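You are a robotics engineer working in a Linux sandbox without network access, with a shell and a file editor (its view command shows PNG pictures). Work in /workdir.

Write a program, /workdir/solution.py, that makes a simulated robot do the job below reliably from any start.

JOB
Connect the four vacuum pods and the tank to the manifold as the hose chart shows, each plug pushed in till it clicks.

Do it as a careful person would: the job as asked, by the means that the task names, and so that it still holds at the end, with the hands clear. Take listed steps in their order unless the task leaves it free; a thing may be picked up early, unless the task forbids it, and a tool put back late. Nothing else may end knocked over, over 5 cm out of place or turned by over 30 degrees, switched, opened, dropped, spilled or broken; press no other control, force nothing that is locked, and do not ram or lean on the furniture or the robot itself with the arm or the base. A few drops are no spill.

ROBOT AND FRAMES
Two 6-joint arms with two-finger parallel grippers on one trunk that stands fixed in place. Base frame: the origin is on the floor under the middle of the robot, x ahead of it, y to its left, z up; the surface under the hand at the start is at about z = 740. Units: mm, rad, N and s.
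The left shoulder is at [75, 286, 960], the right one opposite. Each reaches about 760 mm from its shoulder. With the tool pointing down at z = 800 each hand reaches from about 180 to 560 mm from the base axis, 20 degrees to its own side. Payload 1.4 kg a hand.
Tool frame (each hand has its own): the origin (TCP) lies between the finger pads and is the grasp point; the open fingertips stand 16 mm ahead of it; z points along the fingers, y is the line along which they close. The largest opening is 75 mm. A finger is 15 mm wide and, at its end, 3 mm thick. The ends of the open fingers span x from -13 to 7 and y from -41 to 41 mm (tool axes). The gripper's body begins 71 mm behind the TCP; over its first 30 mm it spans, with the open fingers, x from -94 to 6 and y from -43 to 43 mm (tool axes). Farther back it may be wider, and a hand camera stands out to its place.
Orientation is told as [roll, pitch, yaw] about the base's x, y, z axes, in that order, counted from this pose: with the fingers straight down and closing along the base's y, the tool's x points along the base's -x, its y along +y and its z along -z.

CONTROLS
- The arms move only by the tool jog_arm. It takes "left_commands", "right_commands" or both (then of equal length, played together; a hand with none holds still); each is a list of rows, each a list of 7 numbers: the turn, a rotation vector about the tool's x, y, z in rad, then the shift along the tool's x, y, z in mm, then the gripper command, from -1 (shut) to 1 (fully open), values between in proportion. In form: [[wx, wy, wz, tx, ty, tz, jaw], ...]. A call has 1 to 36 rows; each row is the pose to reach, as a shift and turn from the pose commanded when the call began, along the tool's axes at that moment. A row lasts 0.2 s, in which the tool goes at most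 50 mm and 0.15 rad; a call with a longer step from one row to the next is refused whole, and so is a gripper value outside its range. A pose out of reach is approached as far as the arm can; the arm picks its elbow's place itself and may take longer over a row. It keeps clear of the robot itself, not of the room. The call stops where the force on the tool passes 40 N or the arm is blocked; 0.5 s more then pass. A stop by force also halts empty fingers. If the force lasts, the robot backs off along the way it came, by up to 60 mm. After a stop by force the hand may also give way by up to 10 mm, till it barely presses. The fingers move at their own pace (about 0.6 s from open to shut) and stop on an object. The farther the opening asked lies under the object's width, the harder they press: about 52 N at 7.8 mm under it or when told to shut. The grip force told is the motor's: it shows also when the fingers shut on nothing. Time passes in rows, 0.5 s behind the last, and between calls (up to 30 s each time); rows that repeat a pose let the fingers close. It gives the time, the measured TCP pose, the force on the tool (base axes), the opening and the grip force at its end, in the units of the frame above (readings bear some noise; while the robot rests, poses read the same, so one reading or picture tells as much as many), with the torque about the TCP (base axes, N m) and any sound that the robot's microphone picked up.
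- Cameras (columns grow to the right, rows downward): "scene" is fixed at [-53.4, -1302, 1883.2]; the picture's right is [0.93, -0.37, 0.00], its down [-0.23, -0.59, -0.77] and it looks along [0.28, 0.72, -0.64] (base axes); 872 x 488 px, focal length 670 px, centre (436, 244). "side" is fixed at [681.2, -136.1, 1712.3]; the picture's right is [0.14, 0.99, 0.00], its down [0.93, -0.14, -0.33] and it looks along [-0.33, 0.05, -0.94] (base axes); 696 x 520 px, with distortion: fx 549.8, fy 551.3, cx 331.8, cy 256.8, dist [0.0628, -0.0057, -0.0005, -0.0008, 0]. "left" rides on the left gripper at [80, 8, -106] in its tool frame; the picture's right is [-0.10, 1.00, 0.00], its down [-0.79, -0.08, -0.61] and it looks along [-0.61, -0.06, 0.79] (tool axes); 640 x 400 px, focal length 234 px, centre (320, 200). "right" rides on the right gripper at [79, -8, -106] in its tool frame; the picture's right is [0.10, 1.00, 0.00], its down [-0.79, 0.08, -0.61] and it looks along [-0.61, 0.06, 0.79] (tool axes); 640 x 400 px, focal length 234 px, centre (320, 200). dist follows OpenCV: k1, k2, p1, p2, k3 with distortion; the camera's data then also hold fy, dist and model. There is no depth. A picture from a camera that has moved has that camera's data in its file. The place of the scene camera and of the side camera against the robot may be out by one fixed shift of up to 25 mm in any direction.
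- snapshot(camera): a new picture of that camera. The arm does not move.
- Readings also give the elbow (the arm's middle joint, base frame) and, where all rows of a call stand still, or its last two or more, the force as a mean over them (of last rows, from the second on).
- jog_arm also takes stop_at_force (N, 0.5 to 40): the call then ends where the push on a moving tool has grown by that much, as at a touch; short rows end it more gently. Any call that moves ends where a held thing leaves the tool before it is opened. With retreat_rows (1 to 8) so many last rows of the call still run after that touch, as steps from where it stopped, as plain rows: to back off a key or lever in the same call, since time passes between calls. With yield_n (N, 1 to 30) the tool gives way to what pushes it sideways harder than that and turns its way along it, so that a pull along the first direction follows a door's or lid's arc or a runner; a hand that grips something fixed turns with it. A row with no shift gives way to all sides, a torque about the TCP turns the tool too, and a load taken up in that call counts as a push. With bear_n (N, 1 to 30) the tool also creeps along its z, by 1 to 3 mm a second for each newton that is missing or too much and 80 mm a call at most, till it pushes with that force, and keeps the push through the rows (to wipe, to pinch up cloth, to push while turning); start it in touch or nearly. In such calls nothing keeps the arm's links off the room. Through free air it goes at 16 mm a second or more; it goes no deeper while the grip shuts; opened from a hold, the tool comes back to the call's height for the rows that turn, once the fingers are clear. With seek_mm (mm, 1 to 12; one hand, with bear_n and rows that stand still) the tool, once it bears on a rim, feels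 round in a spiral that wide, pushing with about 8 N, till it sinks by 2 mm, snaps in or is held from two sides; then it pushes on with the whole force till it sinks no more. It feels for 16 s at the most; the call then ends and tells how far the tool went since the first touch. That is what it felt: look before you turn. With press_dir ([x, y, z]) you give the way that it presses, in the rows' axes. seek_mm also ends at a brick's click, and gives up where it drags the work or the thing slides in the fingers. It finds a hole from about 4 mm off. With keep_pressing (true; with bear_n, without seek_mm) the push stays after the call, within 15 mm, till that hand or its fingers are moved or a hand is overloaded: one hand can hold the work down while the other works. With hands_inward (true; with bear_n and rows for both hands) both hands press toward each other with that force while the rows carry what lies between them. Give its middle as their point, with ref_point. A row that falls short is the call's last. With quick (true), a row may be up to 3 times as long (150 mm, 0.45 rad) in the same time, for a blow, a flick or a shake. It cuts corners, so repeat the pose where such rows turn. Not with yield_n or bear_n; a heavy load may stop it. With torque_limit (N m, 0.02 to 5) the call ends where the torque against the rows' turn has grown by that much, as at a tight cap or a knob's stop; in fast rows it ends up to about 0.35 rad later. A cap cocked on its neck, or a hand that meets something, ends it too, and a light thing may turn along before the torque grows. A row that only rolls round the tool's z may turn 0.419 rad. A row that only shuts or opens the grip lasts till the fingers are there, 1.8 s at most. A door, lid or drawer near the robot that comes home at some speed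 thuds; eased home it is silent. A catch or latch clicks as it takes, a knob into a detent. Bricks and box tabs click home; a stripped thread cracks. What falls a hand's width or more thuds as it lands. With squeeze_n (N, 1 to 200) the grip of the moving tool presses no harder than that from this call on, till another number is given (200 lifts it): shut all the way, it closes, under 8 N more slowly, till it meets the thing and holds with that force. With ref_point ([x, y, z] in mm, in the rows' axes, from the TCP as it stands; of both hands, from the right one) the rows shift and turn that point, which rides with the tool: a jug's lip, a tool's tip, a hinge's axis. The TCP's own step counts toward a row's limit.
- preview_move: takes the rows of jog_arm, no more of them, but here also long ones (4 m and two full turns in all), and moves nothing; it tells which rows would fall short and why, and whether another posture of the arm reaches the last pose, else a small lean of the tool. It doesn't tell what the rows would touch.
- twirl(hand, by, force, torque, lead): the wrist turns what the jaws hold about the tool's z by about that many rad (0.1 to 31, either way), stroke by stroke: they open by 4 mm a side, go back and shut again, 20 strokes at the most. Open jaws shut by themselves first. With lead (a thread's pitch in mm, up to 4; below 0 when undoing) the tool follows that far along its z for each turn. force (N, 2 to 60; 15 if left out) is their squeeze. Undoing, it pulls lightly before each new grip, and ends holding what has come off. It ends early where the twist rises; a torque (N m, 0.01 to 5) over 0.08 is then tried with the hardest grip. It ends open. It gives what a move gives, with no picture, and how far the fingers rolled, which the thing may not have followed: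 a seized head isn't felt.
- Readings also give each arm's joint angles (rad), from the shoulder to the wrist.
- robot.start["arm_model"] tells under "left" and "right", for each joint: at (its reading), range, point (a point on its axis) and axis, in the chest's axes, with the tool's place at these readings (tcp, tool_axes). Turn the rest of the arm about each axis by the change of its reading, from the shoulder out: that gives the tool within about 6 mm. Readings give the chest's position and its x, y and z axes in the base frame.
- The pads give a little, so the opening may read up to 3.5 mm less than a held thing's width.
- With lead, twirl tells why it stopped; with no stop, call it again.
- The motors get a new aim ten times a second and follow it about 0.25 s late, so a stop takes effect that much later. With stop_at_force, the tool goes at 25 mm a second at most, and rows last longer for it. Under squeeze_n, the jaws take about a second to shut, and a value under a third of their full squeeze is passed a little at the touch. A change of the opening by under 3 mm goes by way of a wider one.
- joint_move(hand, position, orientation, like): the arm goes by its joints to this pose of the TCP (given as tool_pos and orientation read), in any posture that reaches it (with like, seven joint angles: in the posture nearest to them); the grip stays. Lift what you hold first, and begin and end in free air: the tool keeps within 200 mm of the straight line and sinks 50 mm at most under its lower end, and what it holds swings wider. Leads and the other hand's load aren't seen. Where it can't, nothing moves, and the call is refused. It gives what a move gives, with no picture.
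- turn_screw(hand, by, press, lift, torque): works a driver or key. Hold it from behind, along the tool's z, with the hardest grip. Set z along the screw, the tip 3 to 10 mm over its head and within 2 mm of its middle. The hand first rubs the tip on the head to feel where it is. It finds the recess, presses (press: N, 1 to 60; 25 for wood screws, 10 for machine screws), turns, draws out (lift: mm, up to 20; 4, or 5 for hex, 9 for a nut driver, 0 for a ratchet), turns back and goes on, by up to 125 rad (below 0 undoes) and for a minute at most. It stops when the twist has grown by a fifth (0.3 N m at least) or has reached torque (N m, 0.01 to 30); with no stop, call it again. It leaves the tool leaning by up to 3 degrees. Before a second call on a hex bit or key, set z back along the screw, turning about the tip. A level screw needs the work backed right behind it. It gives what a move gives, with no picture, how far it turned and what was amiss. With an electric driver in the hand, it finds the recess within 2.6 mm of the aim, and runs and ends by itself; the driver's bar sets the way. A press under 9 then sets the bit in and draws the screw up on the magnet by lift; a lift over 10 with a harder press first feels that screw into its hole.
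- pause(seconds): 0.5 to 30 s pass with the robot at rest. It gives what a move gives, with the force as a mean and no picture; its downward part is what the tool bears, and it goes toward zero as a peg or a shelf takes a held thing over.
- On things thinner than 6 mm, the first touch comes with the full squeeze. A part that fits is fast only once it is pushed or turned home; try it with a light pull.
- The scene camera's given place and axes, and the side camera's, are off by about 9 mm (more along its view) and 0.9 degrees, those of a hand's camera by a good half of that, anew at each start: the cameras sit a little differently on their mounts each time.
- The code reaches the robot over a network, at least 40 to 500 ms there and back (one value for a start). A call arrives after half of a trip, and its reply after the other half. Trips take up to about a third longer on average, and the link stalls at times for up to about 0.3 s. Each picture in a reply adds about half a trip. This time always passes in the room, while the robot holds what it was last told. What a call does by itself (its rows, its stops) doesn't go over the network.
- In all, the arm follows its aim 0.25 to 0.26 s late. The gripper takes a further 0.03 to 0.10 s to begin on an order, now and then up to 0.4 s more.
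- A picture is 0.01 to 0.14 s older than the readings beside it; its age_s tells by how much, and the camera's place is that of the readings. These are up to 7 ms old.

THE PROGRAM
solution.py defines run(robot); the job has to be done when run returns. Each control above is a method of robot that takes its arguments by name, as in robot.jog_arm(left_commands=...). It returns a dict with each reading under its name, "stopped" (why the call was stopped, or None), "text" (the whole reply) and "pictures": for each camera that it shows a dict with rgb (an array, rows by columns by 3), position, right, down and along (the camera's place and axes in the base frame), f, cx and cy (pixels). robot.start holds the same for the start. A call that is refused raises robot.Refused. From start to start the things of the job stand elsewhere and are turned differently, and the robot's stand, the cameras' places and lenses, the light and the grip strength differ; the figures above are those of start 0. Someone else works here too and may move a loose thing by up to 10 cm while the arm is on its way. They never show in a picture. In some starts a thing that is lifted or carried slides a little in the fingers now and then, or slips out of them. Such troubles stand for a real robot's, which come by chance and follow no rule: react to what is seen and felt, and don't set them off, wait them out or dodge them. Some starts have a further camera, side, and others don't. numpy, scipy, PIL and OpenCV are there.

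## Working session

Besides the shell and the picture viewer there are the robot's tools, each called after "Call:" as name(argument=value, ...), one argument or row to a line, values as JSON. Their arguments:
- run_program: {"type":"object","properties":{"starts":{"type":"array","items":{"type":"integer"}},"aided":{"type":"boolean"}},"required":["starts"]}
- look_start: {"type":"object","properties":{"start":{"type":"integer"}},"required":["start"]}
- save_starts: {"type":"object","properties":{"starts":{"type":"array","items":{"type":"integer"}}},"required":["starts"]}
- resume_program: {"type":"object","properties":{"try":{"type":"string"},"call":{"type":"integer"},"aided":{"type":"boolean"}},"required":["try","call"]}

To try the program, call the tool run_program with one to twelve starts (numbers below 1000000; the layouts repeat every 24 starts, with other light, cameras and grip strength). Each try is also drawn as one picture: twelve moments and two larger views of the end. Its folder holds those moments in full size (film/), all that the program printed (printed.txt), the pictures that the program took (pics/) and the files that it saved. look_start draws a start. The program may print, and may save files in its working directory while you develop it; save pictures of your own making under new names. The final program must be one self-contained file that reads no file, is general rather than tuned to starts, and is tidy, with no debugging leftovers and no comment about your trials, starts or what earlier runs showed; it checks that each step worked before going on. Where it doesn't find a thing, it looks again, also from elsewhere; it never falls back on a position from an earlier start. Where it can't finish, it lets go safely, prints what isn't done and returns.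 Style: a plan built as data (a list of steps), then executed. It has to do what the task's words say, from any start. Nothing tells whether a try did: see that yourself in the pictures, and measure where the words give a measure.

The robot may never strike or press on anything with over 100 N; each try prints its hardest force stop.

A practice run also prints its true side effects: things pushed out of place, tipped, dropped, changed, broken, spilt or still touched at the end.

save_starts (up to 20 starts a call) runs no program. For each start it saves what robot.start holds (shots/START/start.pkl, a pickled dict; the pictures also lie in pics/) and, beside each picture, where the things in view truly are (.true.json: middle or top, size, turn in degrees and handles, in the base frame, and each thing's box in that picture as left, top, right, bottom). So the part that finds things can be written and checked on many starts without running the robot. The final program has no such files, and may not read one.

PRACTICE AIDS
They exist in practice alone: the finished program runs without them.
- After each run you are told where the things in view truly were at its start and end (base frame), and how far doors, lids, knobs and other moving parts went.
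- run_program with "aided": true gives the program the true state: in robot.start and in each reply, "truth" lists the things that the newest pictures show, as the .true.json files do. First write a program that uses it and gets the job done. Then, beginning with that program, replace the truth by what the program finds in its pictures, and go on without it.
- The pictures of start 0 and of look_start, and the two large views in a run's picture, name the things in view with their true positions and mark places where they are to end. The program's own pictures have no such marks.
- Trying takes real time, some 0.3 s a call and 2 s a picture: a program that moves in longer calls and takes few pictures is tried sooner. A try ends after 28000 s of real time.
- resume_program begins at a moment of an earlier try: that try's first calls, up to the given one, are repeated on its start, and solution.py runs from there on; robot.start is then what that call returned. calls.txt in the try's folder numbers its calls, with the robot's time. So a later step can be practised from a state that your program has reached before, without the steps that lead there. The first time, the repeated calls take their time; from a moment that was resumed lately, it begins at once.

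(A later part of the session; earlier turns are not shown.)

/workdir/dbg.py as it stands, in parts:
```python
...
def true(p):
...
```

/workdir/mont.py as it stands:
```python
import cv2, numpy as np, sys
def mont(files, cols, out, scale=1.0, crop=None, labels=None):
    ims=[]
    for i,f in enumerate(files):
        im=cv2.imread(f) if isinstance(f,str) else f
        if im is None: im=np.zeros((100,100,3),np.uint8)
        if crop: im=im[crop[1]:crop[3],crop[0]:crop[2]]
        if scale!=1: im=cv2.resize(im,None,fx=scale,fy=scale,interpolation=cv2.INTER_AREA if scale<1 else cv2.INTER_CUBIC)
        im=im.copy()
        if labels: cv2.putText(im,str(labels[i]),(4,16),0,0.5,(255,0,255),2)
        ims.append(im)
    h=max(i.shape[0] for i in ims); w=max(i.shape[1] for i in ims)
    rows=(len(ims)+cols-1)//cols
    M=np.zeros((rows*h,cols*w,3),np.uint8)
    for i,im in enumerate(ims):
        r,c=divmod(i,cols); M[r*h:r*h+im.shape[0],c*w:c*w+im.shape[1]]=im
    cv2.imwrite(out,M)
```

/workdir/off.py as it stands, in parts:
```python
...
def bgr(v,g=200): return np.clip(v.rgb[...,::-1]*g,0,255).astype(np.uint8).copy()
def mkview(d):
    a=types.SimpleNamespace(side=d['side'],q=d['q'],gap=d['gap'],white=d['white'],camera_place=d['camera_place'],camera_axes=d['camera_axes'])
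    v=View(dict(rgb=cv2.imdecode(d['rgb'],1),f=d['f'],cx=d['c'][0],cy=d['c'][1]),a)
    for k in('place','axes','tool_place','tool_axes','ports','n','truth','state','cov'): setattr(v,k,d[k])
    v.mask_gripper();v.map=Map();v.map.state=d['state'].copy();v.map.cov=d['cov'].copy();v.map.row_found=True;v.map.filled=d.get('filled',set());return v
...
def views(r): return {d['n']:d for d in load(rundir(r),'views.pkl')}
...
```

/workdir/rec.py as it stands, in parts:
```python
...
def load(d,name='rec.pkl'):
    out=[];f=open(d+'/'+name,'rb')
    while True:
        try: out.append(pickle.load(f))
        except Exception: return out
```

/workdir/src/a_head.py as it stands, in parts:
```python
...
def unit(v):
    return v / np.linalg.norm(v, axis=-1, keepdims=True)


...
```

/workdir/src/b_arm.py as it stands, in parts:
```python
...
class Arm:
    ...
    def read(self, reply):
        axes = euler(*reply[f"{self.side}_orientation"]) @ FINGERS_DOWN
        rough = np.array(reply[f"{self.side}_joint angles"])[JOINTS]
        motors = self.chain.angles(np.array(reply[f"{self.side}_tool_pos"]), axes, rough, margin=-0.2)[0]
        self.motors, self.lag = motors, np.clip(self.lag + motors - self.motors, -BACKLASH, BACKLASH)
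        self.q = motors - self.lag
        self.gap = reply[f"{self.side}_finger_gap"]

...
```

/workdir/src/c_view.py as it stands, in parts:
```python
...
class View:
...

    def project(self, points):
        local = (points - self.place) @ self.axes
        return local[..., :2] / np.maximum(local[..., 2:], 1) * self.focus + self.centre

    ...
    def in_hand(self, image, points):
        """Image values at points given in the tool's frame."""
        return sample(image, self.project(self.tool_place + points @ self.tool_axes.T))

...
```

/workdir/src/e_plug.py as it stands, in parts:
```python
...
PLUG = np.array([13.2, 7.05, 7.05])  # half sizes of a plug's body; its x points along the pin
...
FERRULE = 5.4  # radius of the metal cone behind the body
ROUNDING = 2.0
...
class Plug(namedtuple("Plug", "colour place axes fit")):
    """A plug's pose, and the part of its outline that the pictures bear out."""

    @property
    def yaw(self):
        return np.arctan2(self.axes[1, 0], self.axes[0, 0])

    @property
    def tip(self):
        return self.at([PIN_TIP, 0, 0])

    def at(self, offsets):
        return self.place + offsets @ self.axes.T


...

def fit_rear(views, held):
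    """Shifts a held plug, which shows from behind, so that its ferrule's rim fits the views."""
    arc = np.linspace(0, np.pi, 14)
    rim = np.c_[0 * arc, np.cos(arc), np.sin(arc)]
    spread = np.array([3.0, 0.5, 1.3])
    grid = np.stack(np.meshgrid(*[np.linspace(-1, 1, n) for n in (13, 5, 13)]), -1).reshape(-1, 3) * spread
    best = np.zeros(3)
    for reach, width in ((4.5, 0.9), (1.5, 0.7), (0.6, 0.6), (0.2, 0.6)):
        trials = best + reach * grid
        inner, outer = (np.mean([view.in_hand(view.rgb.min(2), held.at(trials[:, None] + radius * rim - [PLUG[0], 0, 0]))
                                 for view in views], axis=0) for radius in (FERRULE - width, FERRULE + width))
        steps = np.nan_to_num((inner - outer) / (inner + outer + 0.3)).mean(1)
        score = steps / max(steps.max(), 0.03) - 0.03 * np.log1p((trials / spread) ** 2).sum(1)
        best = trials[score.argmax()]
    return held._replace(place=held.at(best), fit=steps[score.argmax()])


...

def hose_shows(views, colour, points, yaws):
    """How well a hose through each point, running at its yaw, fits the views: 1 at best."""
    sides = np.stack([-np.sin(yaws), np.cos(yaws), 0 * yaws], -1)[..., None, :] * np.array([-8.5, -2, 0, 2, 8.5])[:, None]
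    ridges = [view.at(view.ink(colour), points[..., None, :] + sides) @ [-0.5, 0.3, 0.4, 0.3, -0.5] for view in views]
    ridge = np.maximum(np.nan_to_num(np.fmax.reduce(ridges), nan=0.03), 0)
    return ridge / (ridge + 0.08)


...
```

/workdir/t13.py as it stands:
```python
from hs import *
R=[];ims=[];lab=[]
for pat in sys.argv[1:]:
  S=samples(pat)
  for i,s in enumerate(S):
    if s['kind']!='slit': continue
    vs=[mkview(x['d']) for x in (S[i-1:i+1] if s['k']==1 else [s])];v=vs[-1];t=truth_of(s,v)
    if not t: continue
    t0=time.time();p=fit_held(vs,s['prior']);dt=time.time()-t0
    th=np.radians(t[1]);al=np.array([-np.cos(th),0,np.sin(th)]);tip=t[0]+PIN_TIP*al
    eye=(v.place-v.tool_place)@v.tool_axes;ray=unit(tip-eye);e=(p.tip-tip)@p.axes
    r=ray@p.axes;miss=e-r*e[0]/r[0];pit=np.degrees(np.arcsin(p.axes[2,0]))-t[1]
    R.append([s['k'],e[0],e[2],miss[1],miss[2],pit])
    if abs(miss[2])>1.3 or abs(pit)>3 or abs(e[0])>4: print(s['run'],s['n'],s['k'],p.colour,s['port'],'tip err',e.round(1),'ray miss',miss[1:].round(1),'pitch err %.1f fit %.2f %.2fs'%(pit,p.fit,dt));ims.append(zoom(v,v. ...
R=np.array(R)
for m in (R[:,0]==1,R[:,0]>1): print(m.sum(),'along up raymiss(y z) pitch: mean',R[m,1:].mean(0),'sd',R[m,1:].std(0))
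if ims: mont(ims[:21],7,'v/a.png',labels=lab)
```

View /workdir/v/a.png

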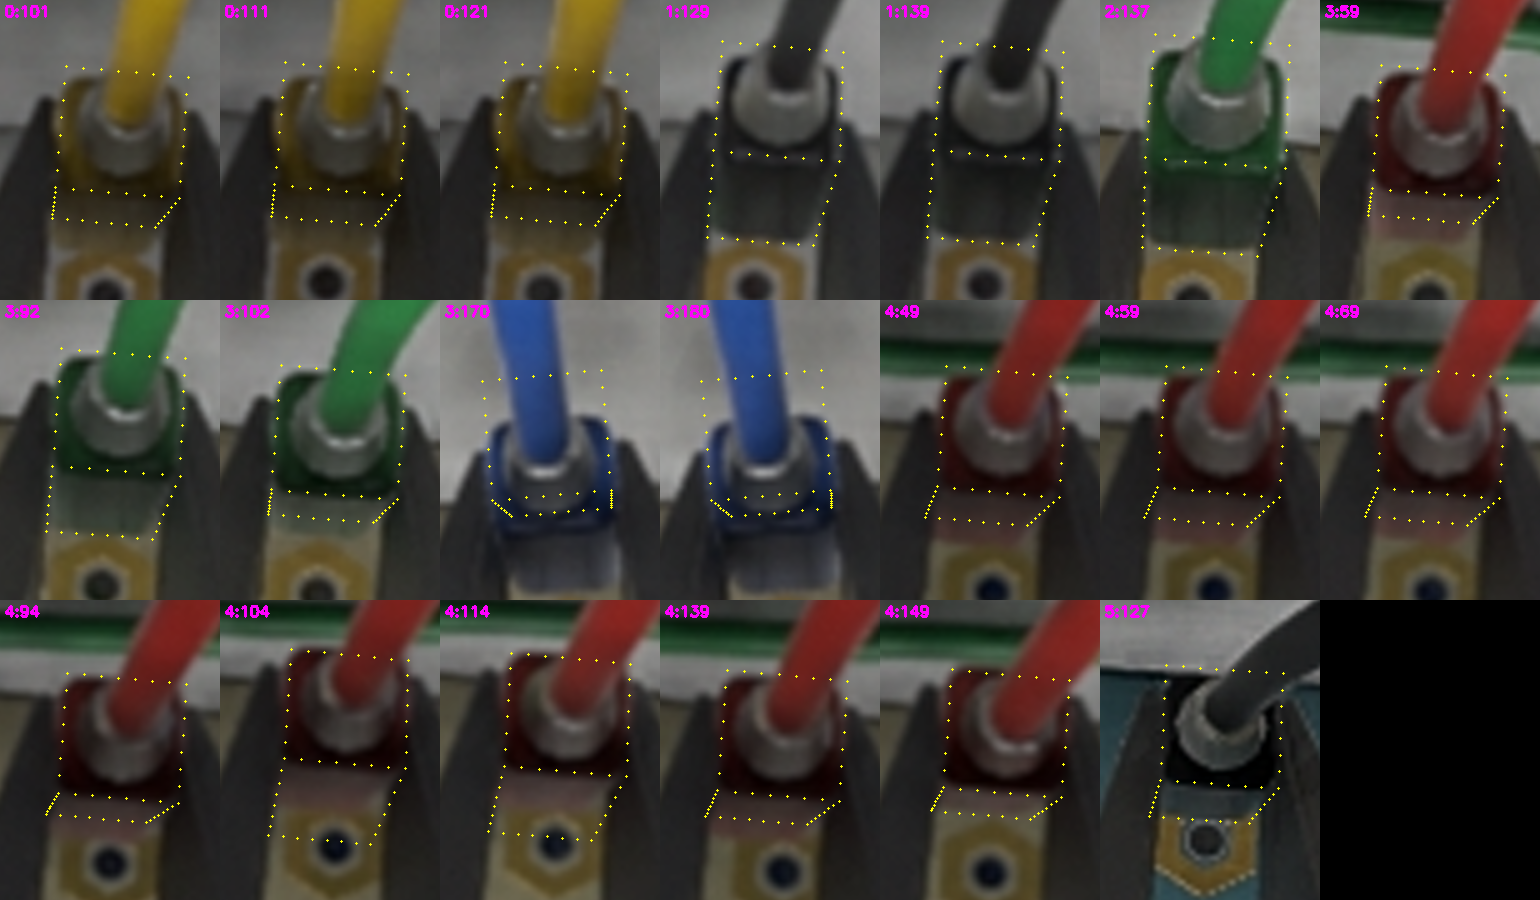

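```bash
cd /workdir && python - <<'E'
s=open('src/e_plug.py').read()
a=s.index('def fit_rear');b=s.index('def hose_shows')
new='''def fit_rear(view, held):
    """Shifts a held plug, which shows from behind, so that its ferrule's rim fits the view."""
    arc = np.linspace(0, np.pi, 14)
    rim = np.c_[0 * arc, np.cos(arc), np.sin(arc)]
    pale = np.minimum(view.rgb.min(2), 0.4)
    spread = np.array([3.0, 0.5, 1.3])
    grid = np.stack(np.meshgrid(*[np.linspace(-1, 1, n) for n in (13, 5, 13)]), -1).reshape(-1, 3) * spread
    best = np.zeros(3)
    for reach, width in ((4.5, 0.9), (1.5, 0.7), (0.6, 0.6), (0.2, 0.6)):
        trials = best + reach * grid
        inner, outer = (view.in_hand(pale, held.at(trials[:, None] + radius * rim - [PLUG[0], 0, 0]))
                        for radius in (FERRULE - width, FERRULE + width))
        steps = np.nan_to_num((inner - outer) / (inner + outer + 0.3)).mean(1)
        score = steps / max(steps.max(), 0.03) - 0.04 * np.log1p((trials / spread) ** 2).sum(1)
        best = trials[score.argmax()]
    return held._replace(place=held.at(best), fit=steps[score.argmax()])


def fit_nose(views, held):
    """Pitches a held plug about its rear end, till its nose is at the first edge beyond its top face."""
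    rear, eye = held.at([-PLUG[0], 0, 0]), views[-1].eye
    over = unit(np.cross(unit((held.place - eye) @ held.axes) * [1, 0, 1], [0, 1, 0]))
    nose = np.outer(np.linspace(-4, 4, 7), [0, 1, 0]) + (PLUG - ROUNDING) * [1, 0, 1] + ROUNDING * over + [PLUG[0], 0, 0]
    over = held.axes @ over
    pitches = np.radians(np.arange(-25, 25, 0.25))
    turns = held.axes @ Rotation.from_rotvec(np.outer(-pitches, [0, 1, 0])).as_matrix()
    lines = rear + nose @ turns.transpose(0, 2, 1)
    top = (unit(lines[:, 3] - eye) - unit(held.at(PLUG * [-1, 0, 1]) - eye)) @ over > 0.0165
    pitches, turns, lines = pitches[top], turns[top], lines[top]
    before, beyond = (np.array([view.in_hand(view.rgb, lines + side * 0.7 * over) for view in views]) for side in (-1, 1))
    changes = np.median((beyond - before) / (np.linalg.norm(beyond + before, axis=-1, keepdims=True) + 0.5), axis=2)
    shading = np.clip(np.median(changes[:, :16], axis=1, keepdims=True), -0.025, 0.025)
    steps = np.sqrt(np.mean(np.sum((changes - shading) ** 2, axis=2), axis=0))
    earlier = np.r_[np.zeros(12), np.maximum.accumulate(steps)[:-12]]
    best = np.argmax(np.log(steps + 0.02) - 1.5 * np.log(np.maximum(earlier, 0.025)) - 0.4 * np.log1p((pitches / 0.06) ** 2))
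    return Plug(held.colour, rear + PLUG[0] * turns[best, :, 0], turns[best], min(held.fit, steps[best]))


def fit_held(views, held):
    """The pose, in the tool's frame, of the plug between the fingers, from the views since it last slid."""
    fits = [fit_rear(view, held) for view in views]
    sights = [unit(fit.at([-PLUG[0], 0, 0]) - views[-1].eye) for fit in fits]
    same = [k for k, sight in enumerate(sights) if np.linalg.norm(sight - sights[-1]) < 0.003]
    rear = fits[-1]._replace(place=np.mean([fits[k].place for k in same], axis=0))
    return fit_nose([views[k] for k in same], rear)._replace(fit=rear.fit)


'''
s=s[:a]+new+s[b:]
open('src/e_plug.py','w').write(s)
s=open('src/c_view.py').read()
s=s.replace('''    def project(self, points):''','''    @property
    def eye(self):
        """The camera's place in the tool's frame."""
        return (self.place - self.tool_place) @ self.tool_axes

    def project(self, points):''')
open('src/c_view.py','w').write(s)
E
python t13.py 022
```

```text
022_start1 27 1 green POD 4 tip err [ 4.50  0.10 -2.50] ray miss [-0.10 -1.20] pitch err -0.8 fit 0.17 0.09s
022_start1 37 2 green POD 4 tip err [ 3.30  0.00 -2.40] ray miss [-0.10 -1.40] pitch err -0.3 fit 0.17 0.05s
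022_start1 107 1 black TANK tip err [-0.60 -1.20 -2.50] ray miss [-1.20 -2.50] pitch err 1.1 fit 0.17 0.09s
022_start1 129 1 black IN tip err [-4.00  0.10  0.80] ray miss [ 0.30 -0.90] pitch err 1.3 fit 0.23 0.09s
022_start3 92 2 green POD 4 tip err [-1.30 -0.70 -1.00] ray miss [-0.60 -1.40] pitch err 0.2 fit 0.22 0.04s
022_start4 94 1 red POD 3 tip err [ 4.20  0.90 -0.50] ray miss [0.50 0.60] pitch err -2.0 fit 0.26 0.09s
022_start4 104 2 red POD 3 tip err [ 5.00  0.80 -1.00] ray miss [0.40 0.30] pitch err -0.3 fit 0.25 0.05s
022_start4 114 3 red POD 3 tip err [3.00 0.80 2.60] ray miss [0.50 3.60] pitch err -6.6 fit 0.27 0.05s
022_start4 149 2 red POD 3 tip err [6.80 0.70 1.20] ray miss [0.10 2.60] pitch err -4.3 fit 0.27 0.05s
022_start5 127 1 black TANK tip err [-4.00 -0.90  0.30] ray miss [-0.60 -0.50] pitch err 0.3 fit 0.44 0.07s
32 along up raymiss(y z) pitch: mean [-0.14 -0.42 -0.06 -0.48 -0.04] sd [2.19 0.80 0.46 0.63 0.73]
27 along up raymiss(y z) pitch: mean [ 0.09 -0.17 -0.02 -0.21 -0.62] sd [2.25 0.89 0.36 1.07 1.56]
```

```bash
cd /workdir && cat > tp.py <<'E'
"""tp.py run colour : true plug places over time"""
from off import *
V=views(sys.argv[1].replace('/','_start'));last=None
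for n,d in V.items():
    T=[t for t in d['truth'] or [] if 'plug' in t['name'] and sys.argv[2] in t['name']]
    s=' '.join('(%d %d %d y%d t%d)'%(*t['centre'],t['yaw'],t['tilt']) for t in sorted(T,key=lambda t:t['centre'][1]))
    if s and s!=last: print(n,s);last=s
E
python tp.py 022/5 red | tail -22; grep -A14 "MOVE red A" runs/022_start5/log.txt | cut -c1-200; cat rec.py | head -60
```

```text
9 (384 -305 748 y-8 t91) (379 216 749 y-169 t85)
24 (384 -310 748 y-8 t91) (349 206 748 y-164 t88)
27 (386 -319 748 y-8 t91) (323 194 747 y-171 t90)
37 (386 -320 748 y-8 t91) (310 192 748 y-164 t88)
46 (386 -320 748 y-8 t91) (311 192 748 y-163 t88)
56 (390 -318 748 y4 t91) (309 199 747 y-173 t90)
59 (390 -300 748 y13 t91) (304 212 747 y178 t90)
69 (390 -300 748 y13 t91) (304 213 747 y179 t90)
79 (441 -206 803 y89 t92) (304 212 748 y176 t91)
82 (459 -177 768 y88 t92) (305 212 747 y164 t90)
92 (506 -170 771 y90 t93) (304 212 747 y168 t90)
102 (506 -170 771 y90 t93) (435 152 809 y91 t94)
105 (506 -170 771 y90 t93) (452 119 769 y91 t93)
114 (506 -170 771 y90 t93) (507 115 772 y90 t91)
149 (506 -170 771 y90 t92) (507 115 772 y90 t91)
185 (506 -170 771 y90 t92) (503 114 772 y93 t90)
195 (506 -170 771 y90 t92) (503 114 772 y93 t91)
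93 138 MOVE red A left Plug red [302.7 210.4 747.4] yaw 76.6 pitch -1.2 fit 1.00 
95 144 high red [304.4 211.4 747.1] yaw 75.9 pitch -1.1 fit 0.76 (0.6108652381980153, -0.2, 0, False)
97 146 low red [305.5 210.0 747.3] yaw 75.2 pitch -1.0 fit 0.78 0.01 TRUE 304 212 747 t90
99 148 down [-1.6  1.2  0.3]
100 150 gap 14.10
102 153 aside ['B', 'A', 'C', 'IN', 'POD 1'] [519.9 107.5 771.0] red [-2.5 -0.0 14.1] yaw 180.0 pitch 36.3 fit 0.78 -> red [-0.9 -0.6 14.2] yaw 180.0 pitch 33.1 fit 0.20
105 156 slit True 4 [520.0 107.4 771.0] red [-1.0 -0.7 14.3] yaw 180.0 pitch 33.3 fit 0.21 [-43.3   3.6  -4.3] REL -46 4 -3 t93
106 158 near 24 [0.0 0.2 1.0] REL -27 1 1 t91
107 159 near 14 [-0.0 -0.7 -1.5] REL -17 0 -1 t90
108 160 near 6 [-0.0 -0.2  0.4] REL -10 0 1 t90
109 161 near -3 [-0.9 -0.2 -0.5] REL -2 0 -1 t90
110 165 HEARD snap
110 165 push [11.8 -0.6  0.6] snap REL 9 0 0 t91
112 167 RESULT A True True
115 170 seen yellow (369 -442 -106 0.87); green (462 -317 -93 0.98) (476 207 88 0.95); black (323 -164 -83 0.94) (423 334 66 0.79)
"""dev only: records every call with its reply"""
import pickle,sys,time,cv2,numpy as np
def pack(r,pics=True):
    r=dict(r);r['text']=r.get('text','')[:0]+'|'.join(l for l in r.get('text','').splitlines() if not l.startswith(('left_','right_','truth','chest')))[:900]
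    r['pictures']={k:{**p,'rgb':cv2.imencode('.png',p['rgb'])[1] if pics else None} for k,p in r.get('pictures',{}).items() if k in('left','right')}
    return r
def unpack(r):
    r=dict(r);r['pictures']={k:{**p,'rgb':cv2.imdecode(p['rgb'],1)} for k,p in r['pictures'].items()};return r
class Rec:
    def __init__(s,robot):
        s.r=robot;s.start=robot.start;s.Refused=robot.Refused;s.f=open('rec.pkl','wb');s.n=0;s.last=robot.start;s.t=0;s.truth=None
        pickle.dump(('start',{},pack(robot.start)),s.f);sys.stdout=open('log.txt','w',1)
    def __getattr__(s,name):
        def f(**kw):
            r=getattr(s.r,name)(**kw);s.n+=1;s.last=r;s.t=r.get('t',s.t);s.truth=r.get('truth',s.truth);pickle.dump((name,kw,pack(r,False)),s.f);s.f.flush()
            if r.get('heard'): print('%d %.0f'%(s.n,s.t),'HEARD',r['heard'])
            return r
        return f
def load(d,name='rec.pkl'):
    out=[];f=open(d+'/'+name,'rb')
    while True:
        try: out.append(pickle.load(f))
        except Exception: return out
```

```bash
cd /workdir && ls runs/022_start5 runs/022_start5/film; sed -n '/MOVE green C/,/RESULT/p' runs/022_start5/log.txt | cut -c1-250; python tp.py 022/5 green | tail -8
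```

```text
runs/022_start5:
calls.txt
film
film.png
log.txt
pics
printed.txt
rec.pkl
solution.py
views.pkl

runs/022_start5/film:
00_0s.png
01_20s.png
02_38s.png
03_62s.png
04_78s.png
05_96s.png
06_118s.png
07_144s.png
08_175s.png
09_232s.png
10_274s.png
11_320s.png
173 265 MOVE green C left Plug green [485.3 142.6 747.2] yaw 82.8 pitch 0.4 fit 0.94 TO green [402.8  19.6 750.4] yaw 28.6 pitch 0.0 fit 1.00
175 272 high green [488.1 143.0 747.1] yaw 79.4 pitch -2.1 fit 0.82 (0.15, 0, 0, False)
177 274 low green [487.3 142.0 747.9] yaw 79.6 pitch -2.2 fit 0.81 0.21 TRUE 487 149 747 t90
179 277 down [-1.5  0.2  1.3]
180 278 gap 13.60
183 285 MISS [('left', array([399.0,  11.4, 880.0,   0.5,   0.2,  -0.0]), array([ -1.6,   1.4, -12.0]))]
183 285 RESULT C True False
46 (472 -311 747 y58 t90) (478 212 747 y99 t90)
56 (472 -311 747 y56 t90) (478 212 747 y98 t90)
149 (438 -303 804 y123 t90) (487 148 748 y-8 t90)
152 (454 -277 769 y118 t91) (487 149 747 y-7 t90)
162 (453 -277 770 y7 t89) (487 149 747 y-1 t90)
172 (506 -270 771 y-173 t93) (487 149 747 y4 t90)
185 (506 -270 771 y-162 t93) (433 69 753 y-103 t77)
195 (506 -270 771 y-161 t93) (432 65 753 y-114 t78)
```

View /workdir/runs/022_start5/film.png

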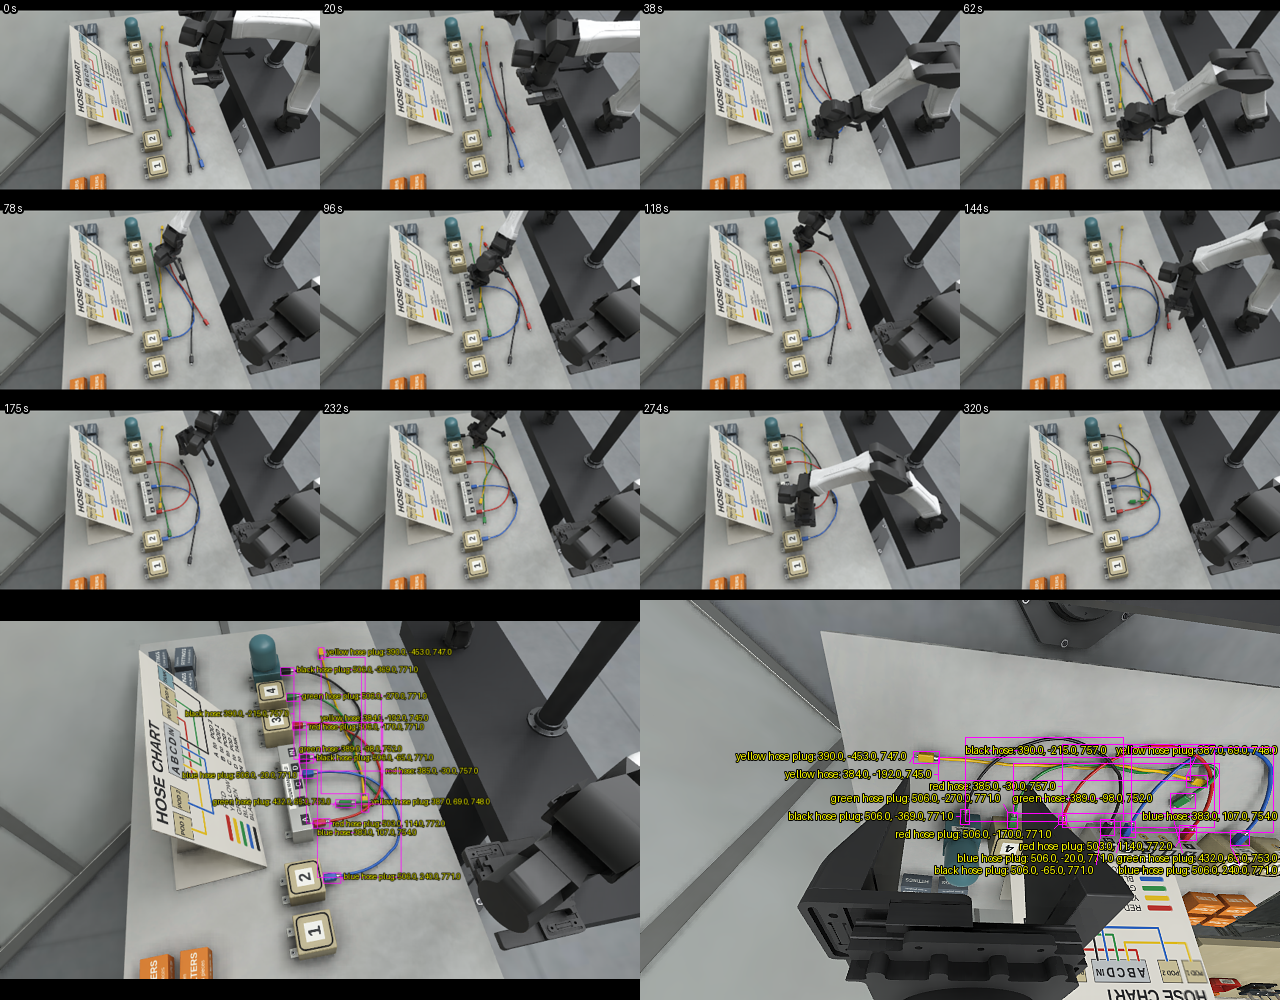

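```bash
cd /workdir && ls shots | tr '\n' ' '; ls shots/0 shots/0/pics; python - <<'E'
import json,glob
T=json.load(open(glob.glob('/workdir/shots/0/pics/*scene*.true.json')[0]))
T=T if isinstance(T,list) else T.get('things',T)
for t in T: print({k:v for k,v in t.items() if k in('name','centre','size','yaw')})
E
```

```text
0 1 10 11 12 13 14 15 16 17 18 19 2 20 21 22 23 3 4 5 6 7 8 9 shots/0:
pics
start.pkl

shots/0/pics:
000_left.json
000_left.png
000_left.true.json
000_right.json
000_right.png
000_right.true.json
000_scene.json
000_scene.png
000_scene.true.json
000_side.json
000_side.png
000_side.true.json
{'name': 'red hose', 'centre': [384.0, -190.0, 746.0]}
{'name': 'red hose plug', 'centre': [330.0, 63.0, 748.0], 'size': [15.0, 15.0, 46.0], 'yaw': -66.0}
{'name': 'red hose plug', 'centre': [397.0, -451.0, 747.0], 'size': [15.0, 15.0, 46.0], 'yaw': 107.0}
{'name': 'yellow hose', 'centre': [265.0, -76.0, 744.0]}
{'name': 'yellow hose plug', 'centre': [246.0, 185.0, 747.0], 'size': [15.0, 15.0, 46.0], 'yaw': 17.0}
{'name': 'yellow hose plug', 'centre': [285.0, -337.0, 747.0], 'size': [15.0, 15.0, 46.0], 'yaw': 152.0}
{'name': 'green hose', 'centre': [449.0, -162.0, 746.0]}
{'name': 'green hose plug', 'centre': [486.0, 97.0, 747.0], 'size': [15.0, 15.0, 46.0], 'yaw': 95.0}
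{'name': 'green hose plug', 'centre': [439.0, -422.0, 747.0], 'size': [15.0, 15.0, 46.0], 'yaw': 82.0}
{'name': 'blue hose', 'centre': [414.0, -31.0, 744.0]}
{'name': 'blue hose plug', 'centre': [370.0, 227.0, 747.0], 'size': [15.0, 15.0, 46.0], 'yaw': 100.0}
{'name': 'blue hose plug', 'centre': [489.0, -280.0, 747.0], 'size': [15.0, 15.0, 46.0], 'yaw': 139.0}
{'name': 'black hose', 'centre': [387.0, 11.0, 746.0]}
{'name': 'black hose plug', 'centre': [474.0, 256.0, 747.0], 'size': [15.0, 15.0, 46.0], 'yaw': 45.0}
{'name': 'black hose plug', 'centre': [330.0, -241.0, 747.0], 'size': [15.0, 15.0, 46.0], 'yaw': 156.0}
{'name': 'hose chart', 'centre': [765.0, -195.0, 873.0], 'size': [420.0, 193.0, 265.0], 'yaw': -85.0}
```

```bash
cd /workdir && cat > lay.py <<'E'
import json,glob,numpy as np,cv2
from mont import mont
P=dict(yellow=(320,45),blue=(215,-45),red=(90,-195),green=(0,-295),black=(-90,-395))
COL=dict(red=(0,0,220),yellow=(0,190,220),green=(0,160,0),blue=(220,80,0),black=(0,0,0))
ims=[];lab=[]
for s in range(24):
    A={}
    for f in glob.glob(f'/workdir/shots/{s}/pics/*.true.json'):
        T=json.load(open(f));T=T if isinstance(T,list) else T.get('things',T)
        for t in T: A[(t['name'],tuple(t['centre']))]=t
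    st=open('/workdir/rows.json').read() if False else None
    im=np.full((170,385,3),255,np.uint8);k=.28
    px=lambda p:(int(192-p[1]*k),int(190-p[0]*k+10))
    rows=[t for t in A.values() if 'hose' not in t['name']]
    for t in rows: cv2.circle(im,px(t['centre']),3,(128,128,128),-1)
    for c,col in COL.items():
        E=[t['centre'] for t in A.values() if t['name']==c+' hose plug'];M=[t['centre'] for t in A.values() if t['name']==c+' hose']
        for e in E:
            cv2.circle(im,px(e),4,col,-1)
            if M: cv2.line(im,px(e),px(M[0]),col,1,cv2.LINE_AA)
    ims.append(im);lab.append(str(s))
    if s<2: print(set(t['name'] for t in rows))
mont(ims,4,'v/a.png',labels=lab)
E
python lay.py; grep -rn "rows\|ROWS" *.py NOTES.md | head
```

```text
set()
set()
arm1.py:11:        p0,R0=s.K.fk(s.aim);rows=[];q0=s.q;a0=s.aim
arm1.py:13:            p,R=s.K.fk(q);rows.append([float(x) for x in(*Rot.from_matrix(R0.T@R).as_rotvec(),*(R0.T@(p-p0)),s.jaw)])
arm1.py:15:        s.read(s.r.jog_arm(**{s.side+'_commands':rows},**kw))
calls.py:7:    rows=k.get(sd+'_commands')
calls.py:8:    print(i,r['t'],len(rows) if rows else 0,np.array(rows[-1]).round(2) if rows else '',r[sd+'_tool_pos'],r[sd+'_joint angles'],r[sd+'_contact_force'],r['stopped'],{a:b for a,b in r.items() if a not in std and not a.startswith(('left','right'))})
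calls.py:9:    if len(sys.argv)>5 and rows: print(np.array(rows))
devlib.py:17:        rows=[[*(w*k/n),*(d*k/n),s.jaw] for k in range(1,n+1)]
devlib.py:18:        rows+= [rows[-1]]*hold
devlib.py:20:        s.last=s.r.jog_arm(**{s.side+'_commands':[[float(x) for x in r] for r in rows]},**kw)
lay.py:11:    st=open('/workdir/rows.json').read() if False else None
```

View /workdir/v/a.png

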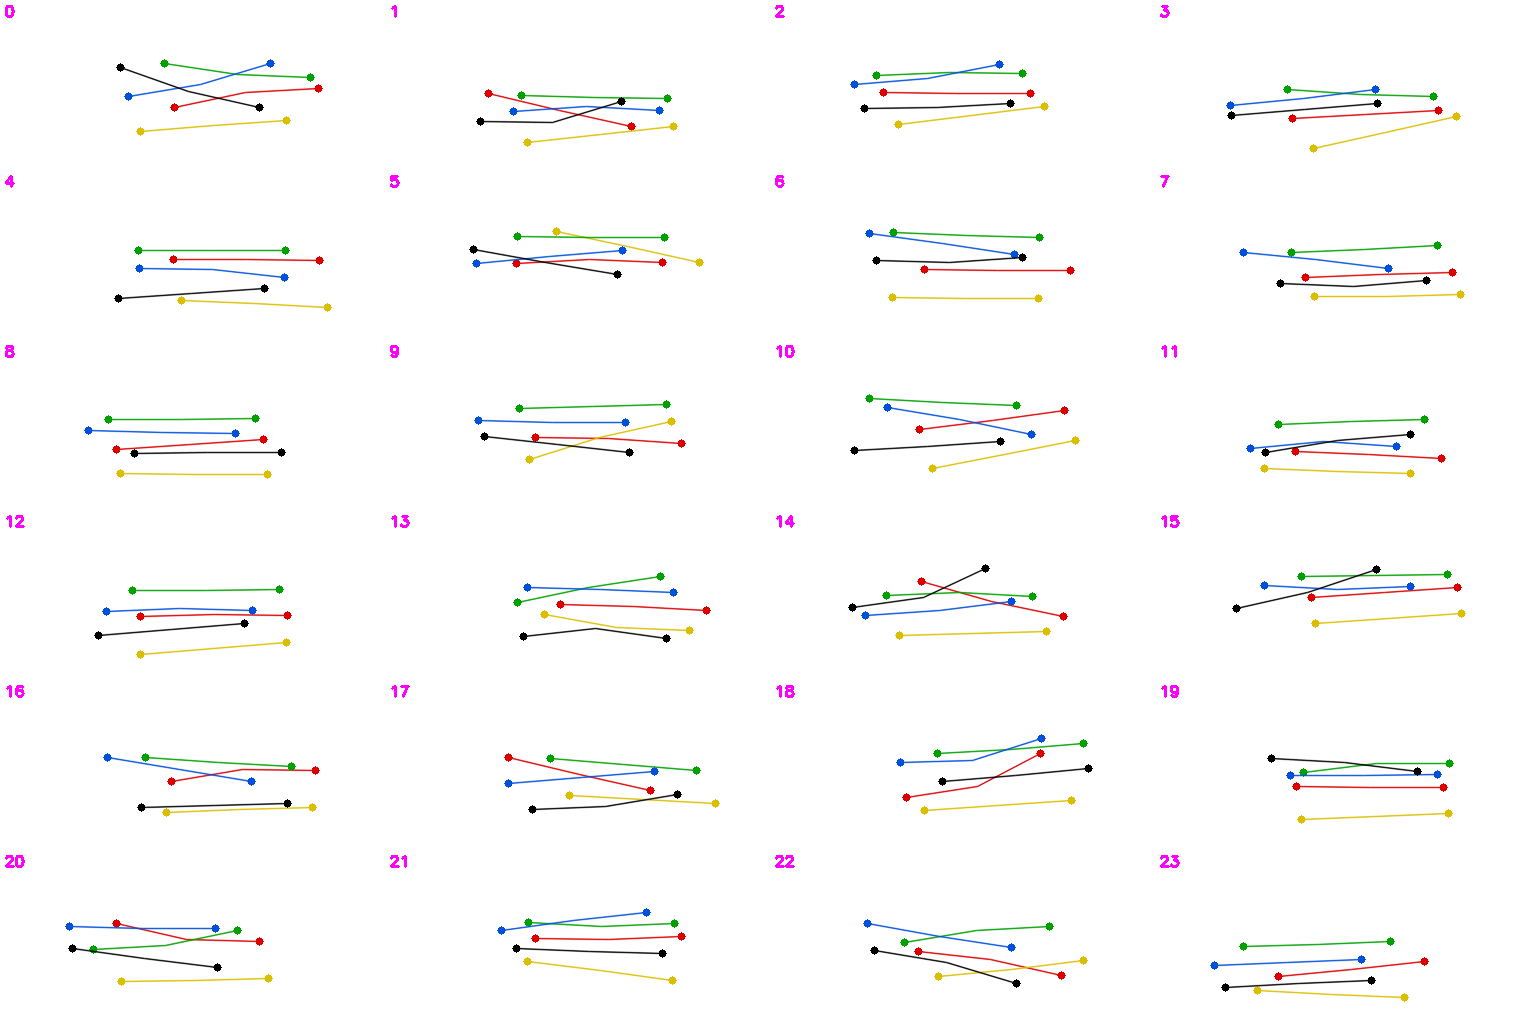

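```bash
cd /workdir && for d in runs/01[2-9]* runs/02*; do grep -h "survey" $d/log.txt 2>/dev/null | tail -1 | sed "s|^|${d##*start} |"; done | awk '{print $1,$5,$6,$7}' | sort -n -u | tr '\n' ';'; ls runs | head -40 | tr '\n' ' '
```

```text
0 [509.9 -69.0 0.0];1 [421.1 -21.8 0.0];2 [514.3 97.4 0.0];3 [421.0 25.7 0.0];4 [470.2 -74.1 -0.0];5 [517.9 18.4 -0.0];6 [516.5 -25.9 -0.0];7 [459.3 27.8 0.0];8 [460.0 76.0 0.0];003_start0 004_start0 005_start0 005_start6 006_start0 007_start0 008_start0 009_start0 010_start0 011_start0 012_start0 013_start0 014_start0 014_start1 014_start10 014_start11 014_start2 014_start3 014_start4 014_start5 014_start6 014_start7 014_start8 014_start9 015_start0 015_start3 015_start6 016_start0 017_start0 018_start0 018_start1 018_start2 018_start3 018_start4 018_start5 019_start0 019_start2 019_start3 019_start4 019_start5 
```

```bash
cd /workdir && sed -n '/^157 /,$p' runs/022_start0/log.txt | cut -c1-230; python - <<'E'
from off import *
V=views('022_start0');print([n for n in V if n>155])
ims=[];lab=[]
for n in [n for n in V if n>155][:30]:
    if n in(158,161,170,179,191,204):
        ims.append(bgr(mkview(V[n]))[::-1,::-1].copy());lab.append(str(n))
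mont(ims,2,'v/a.png',labels=lab)
E
```

```text
[156, 158, 159, 161, 164, 165, 167, 168, 170, 173, 174, 176, 177, 179, 182, 183, 185, 186, 188, 189, 191, 193, 201, 202]
```

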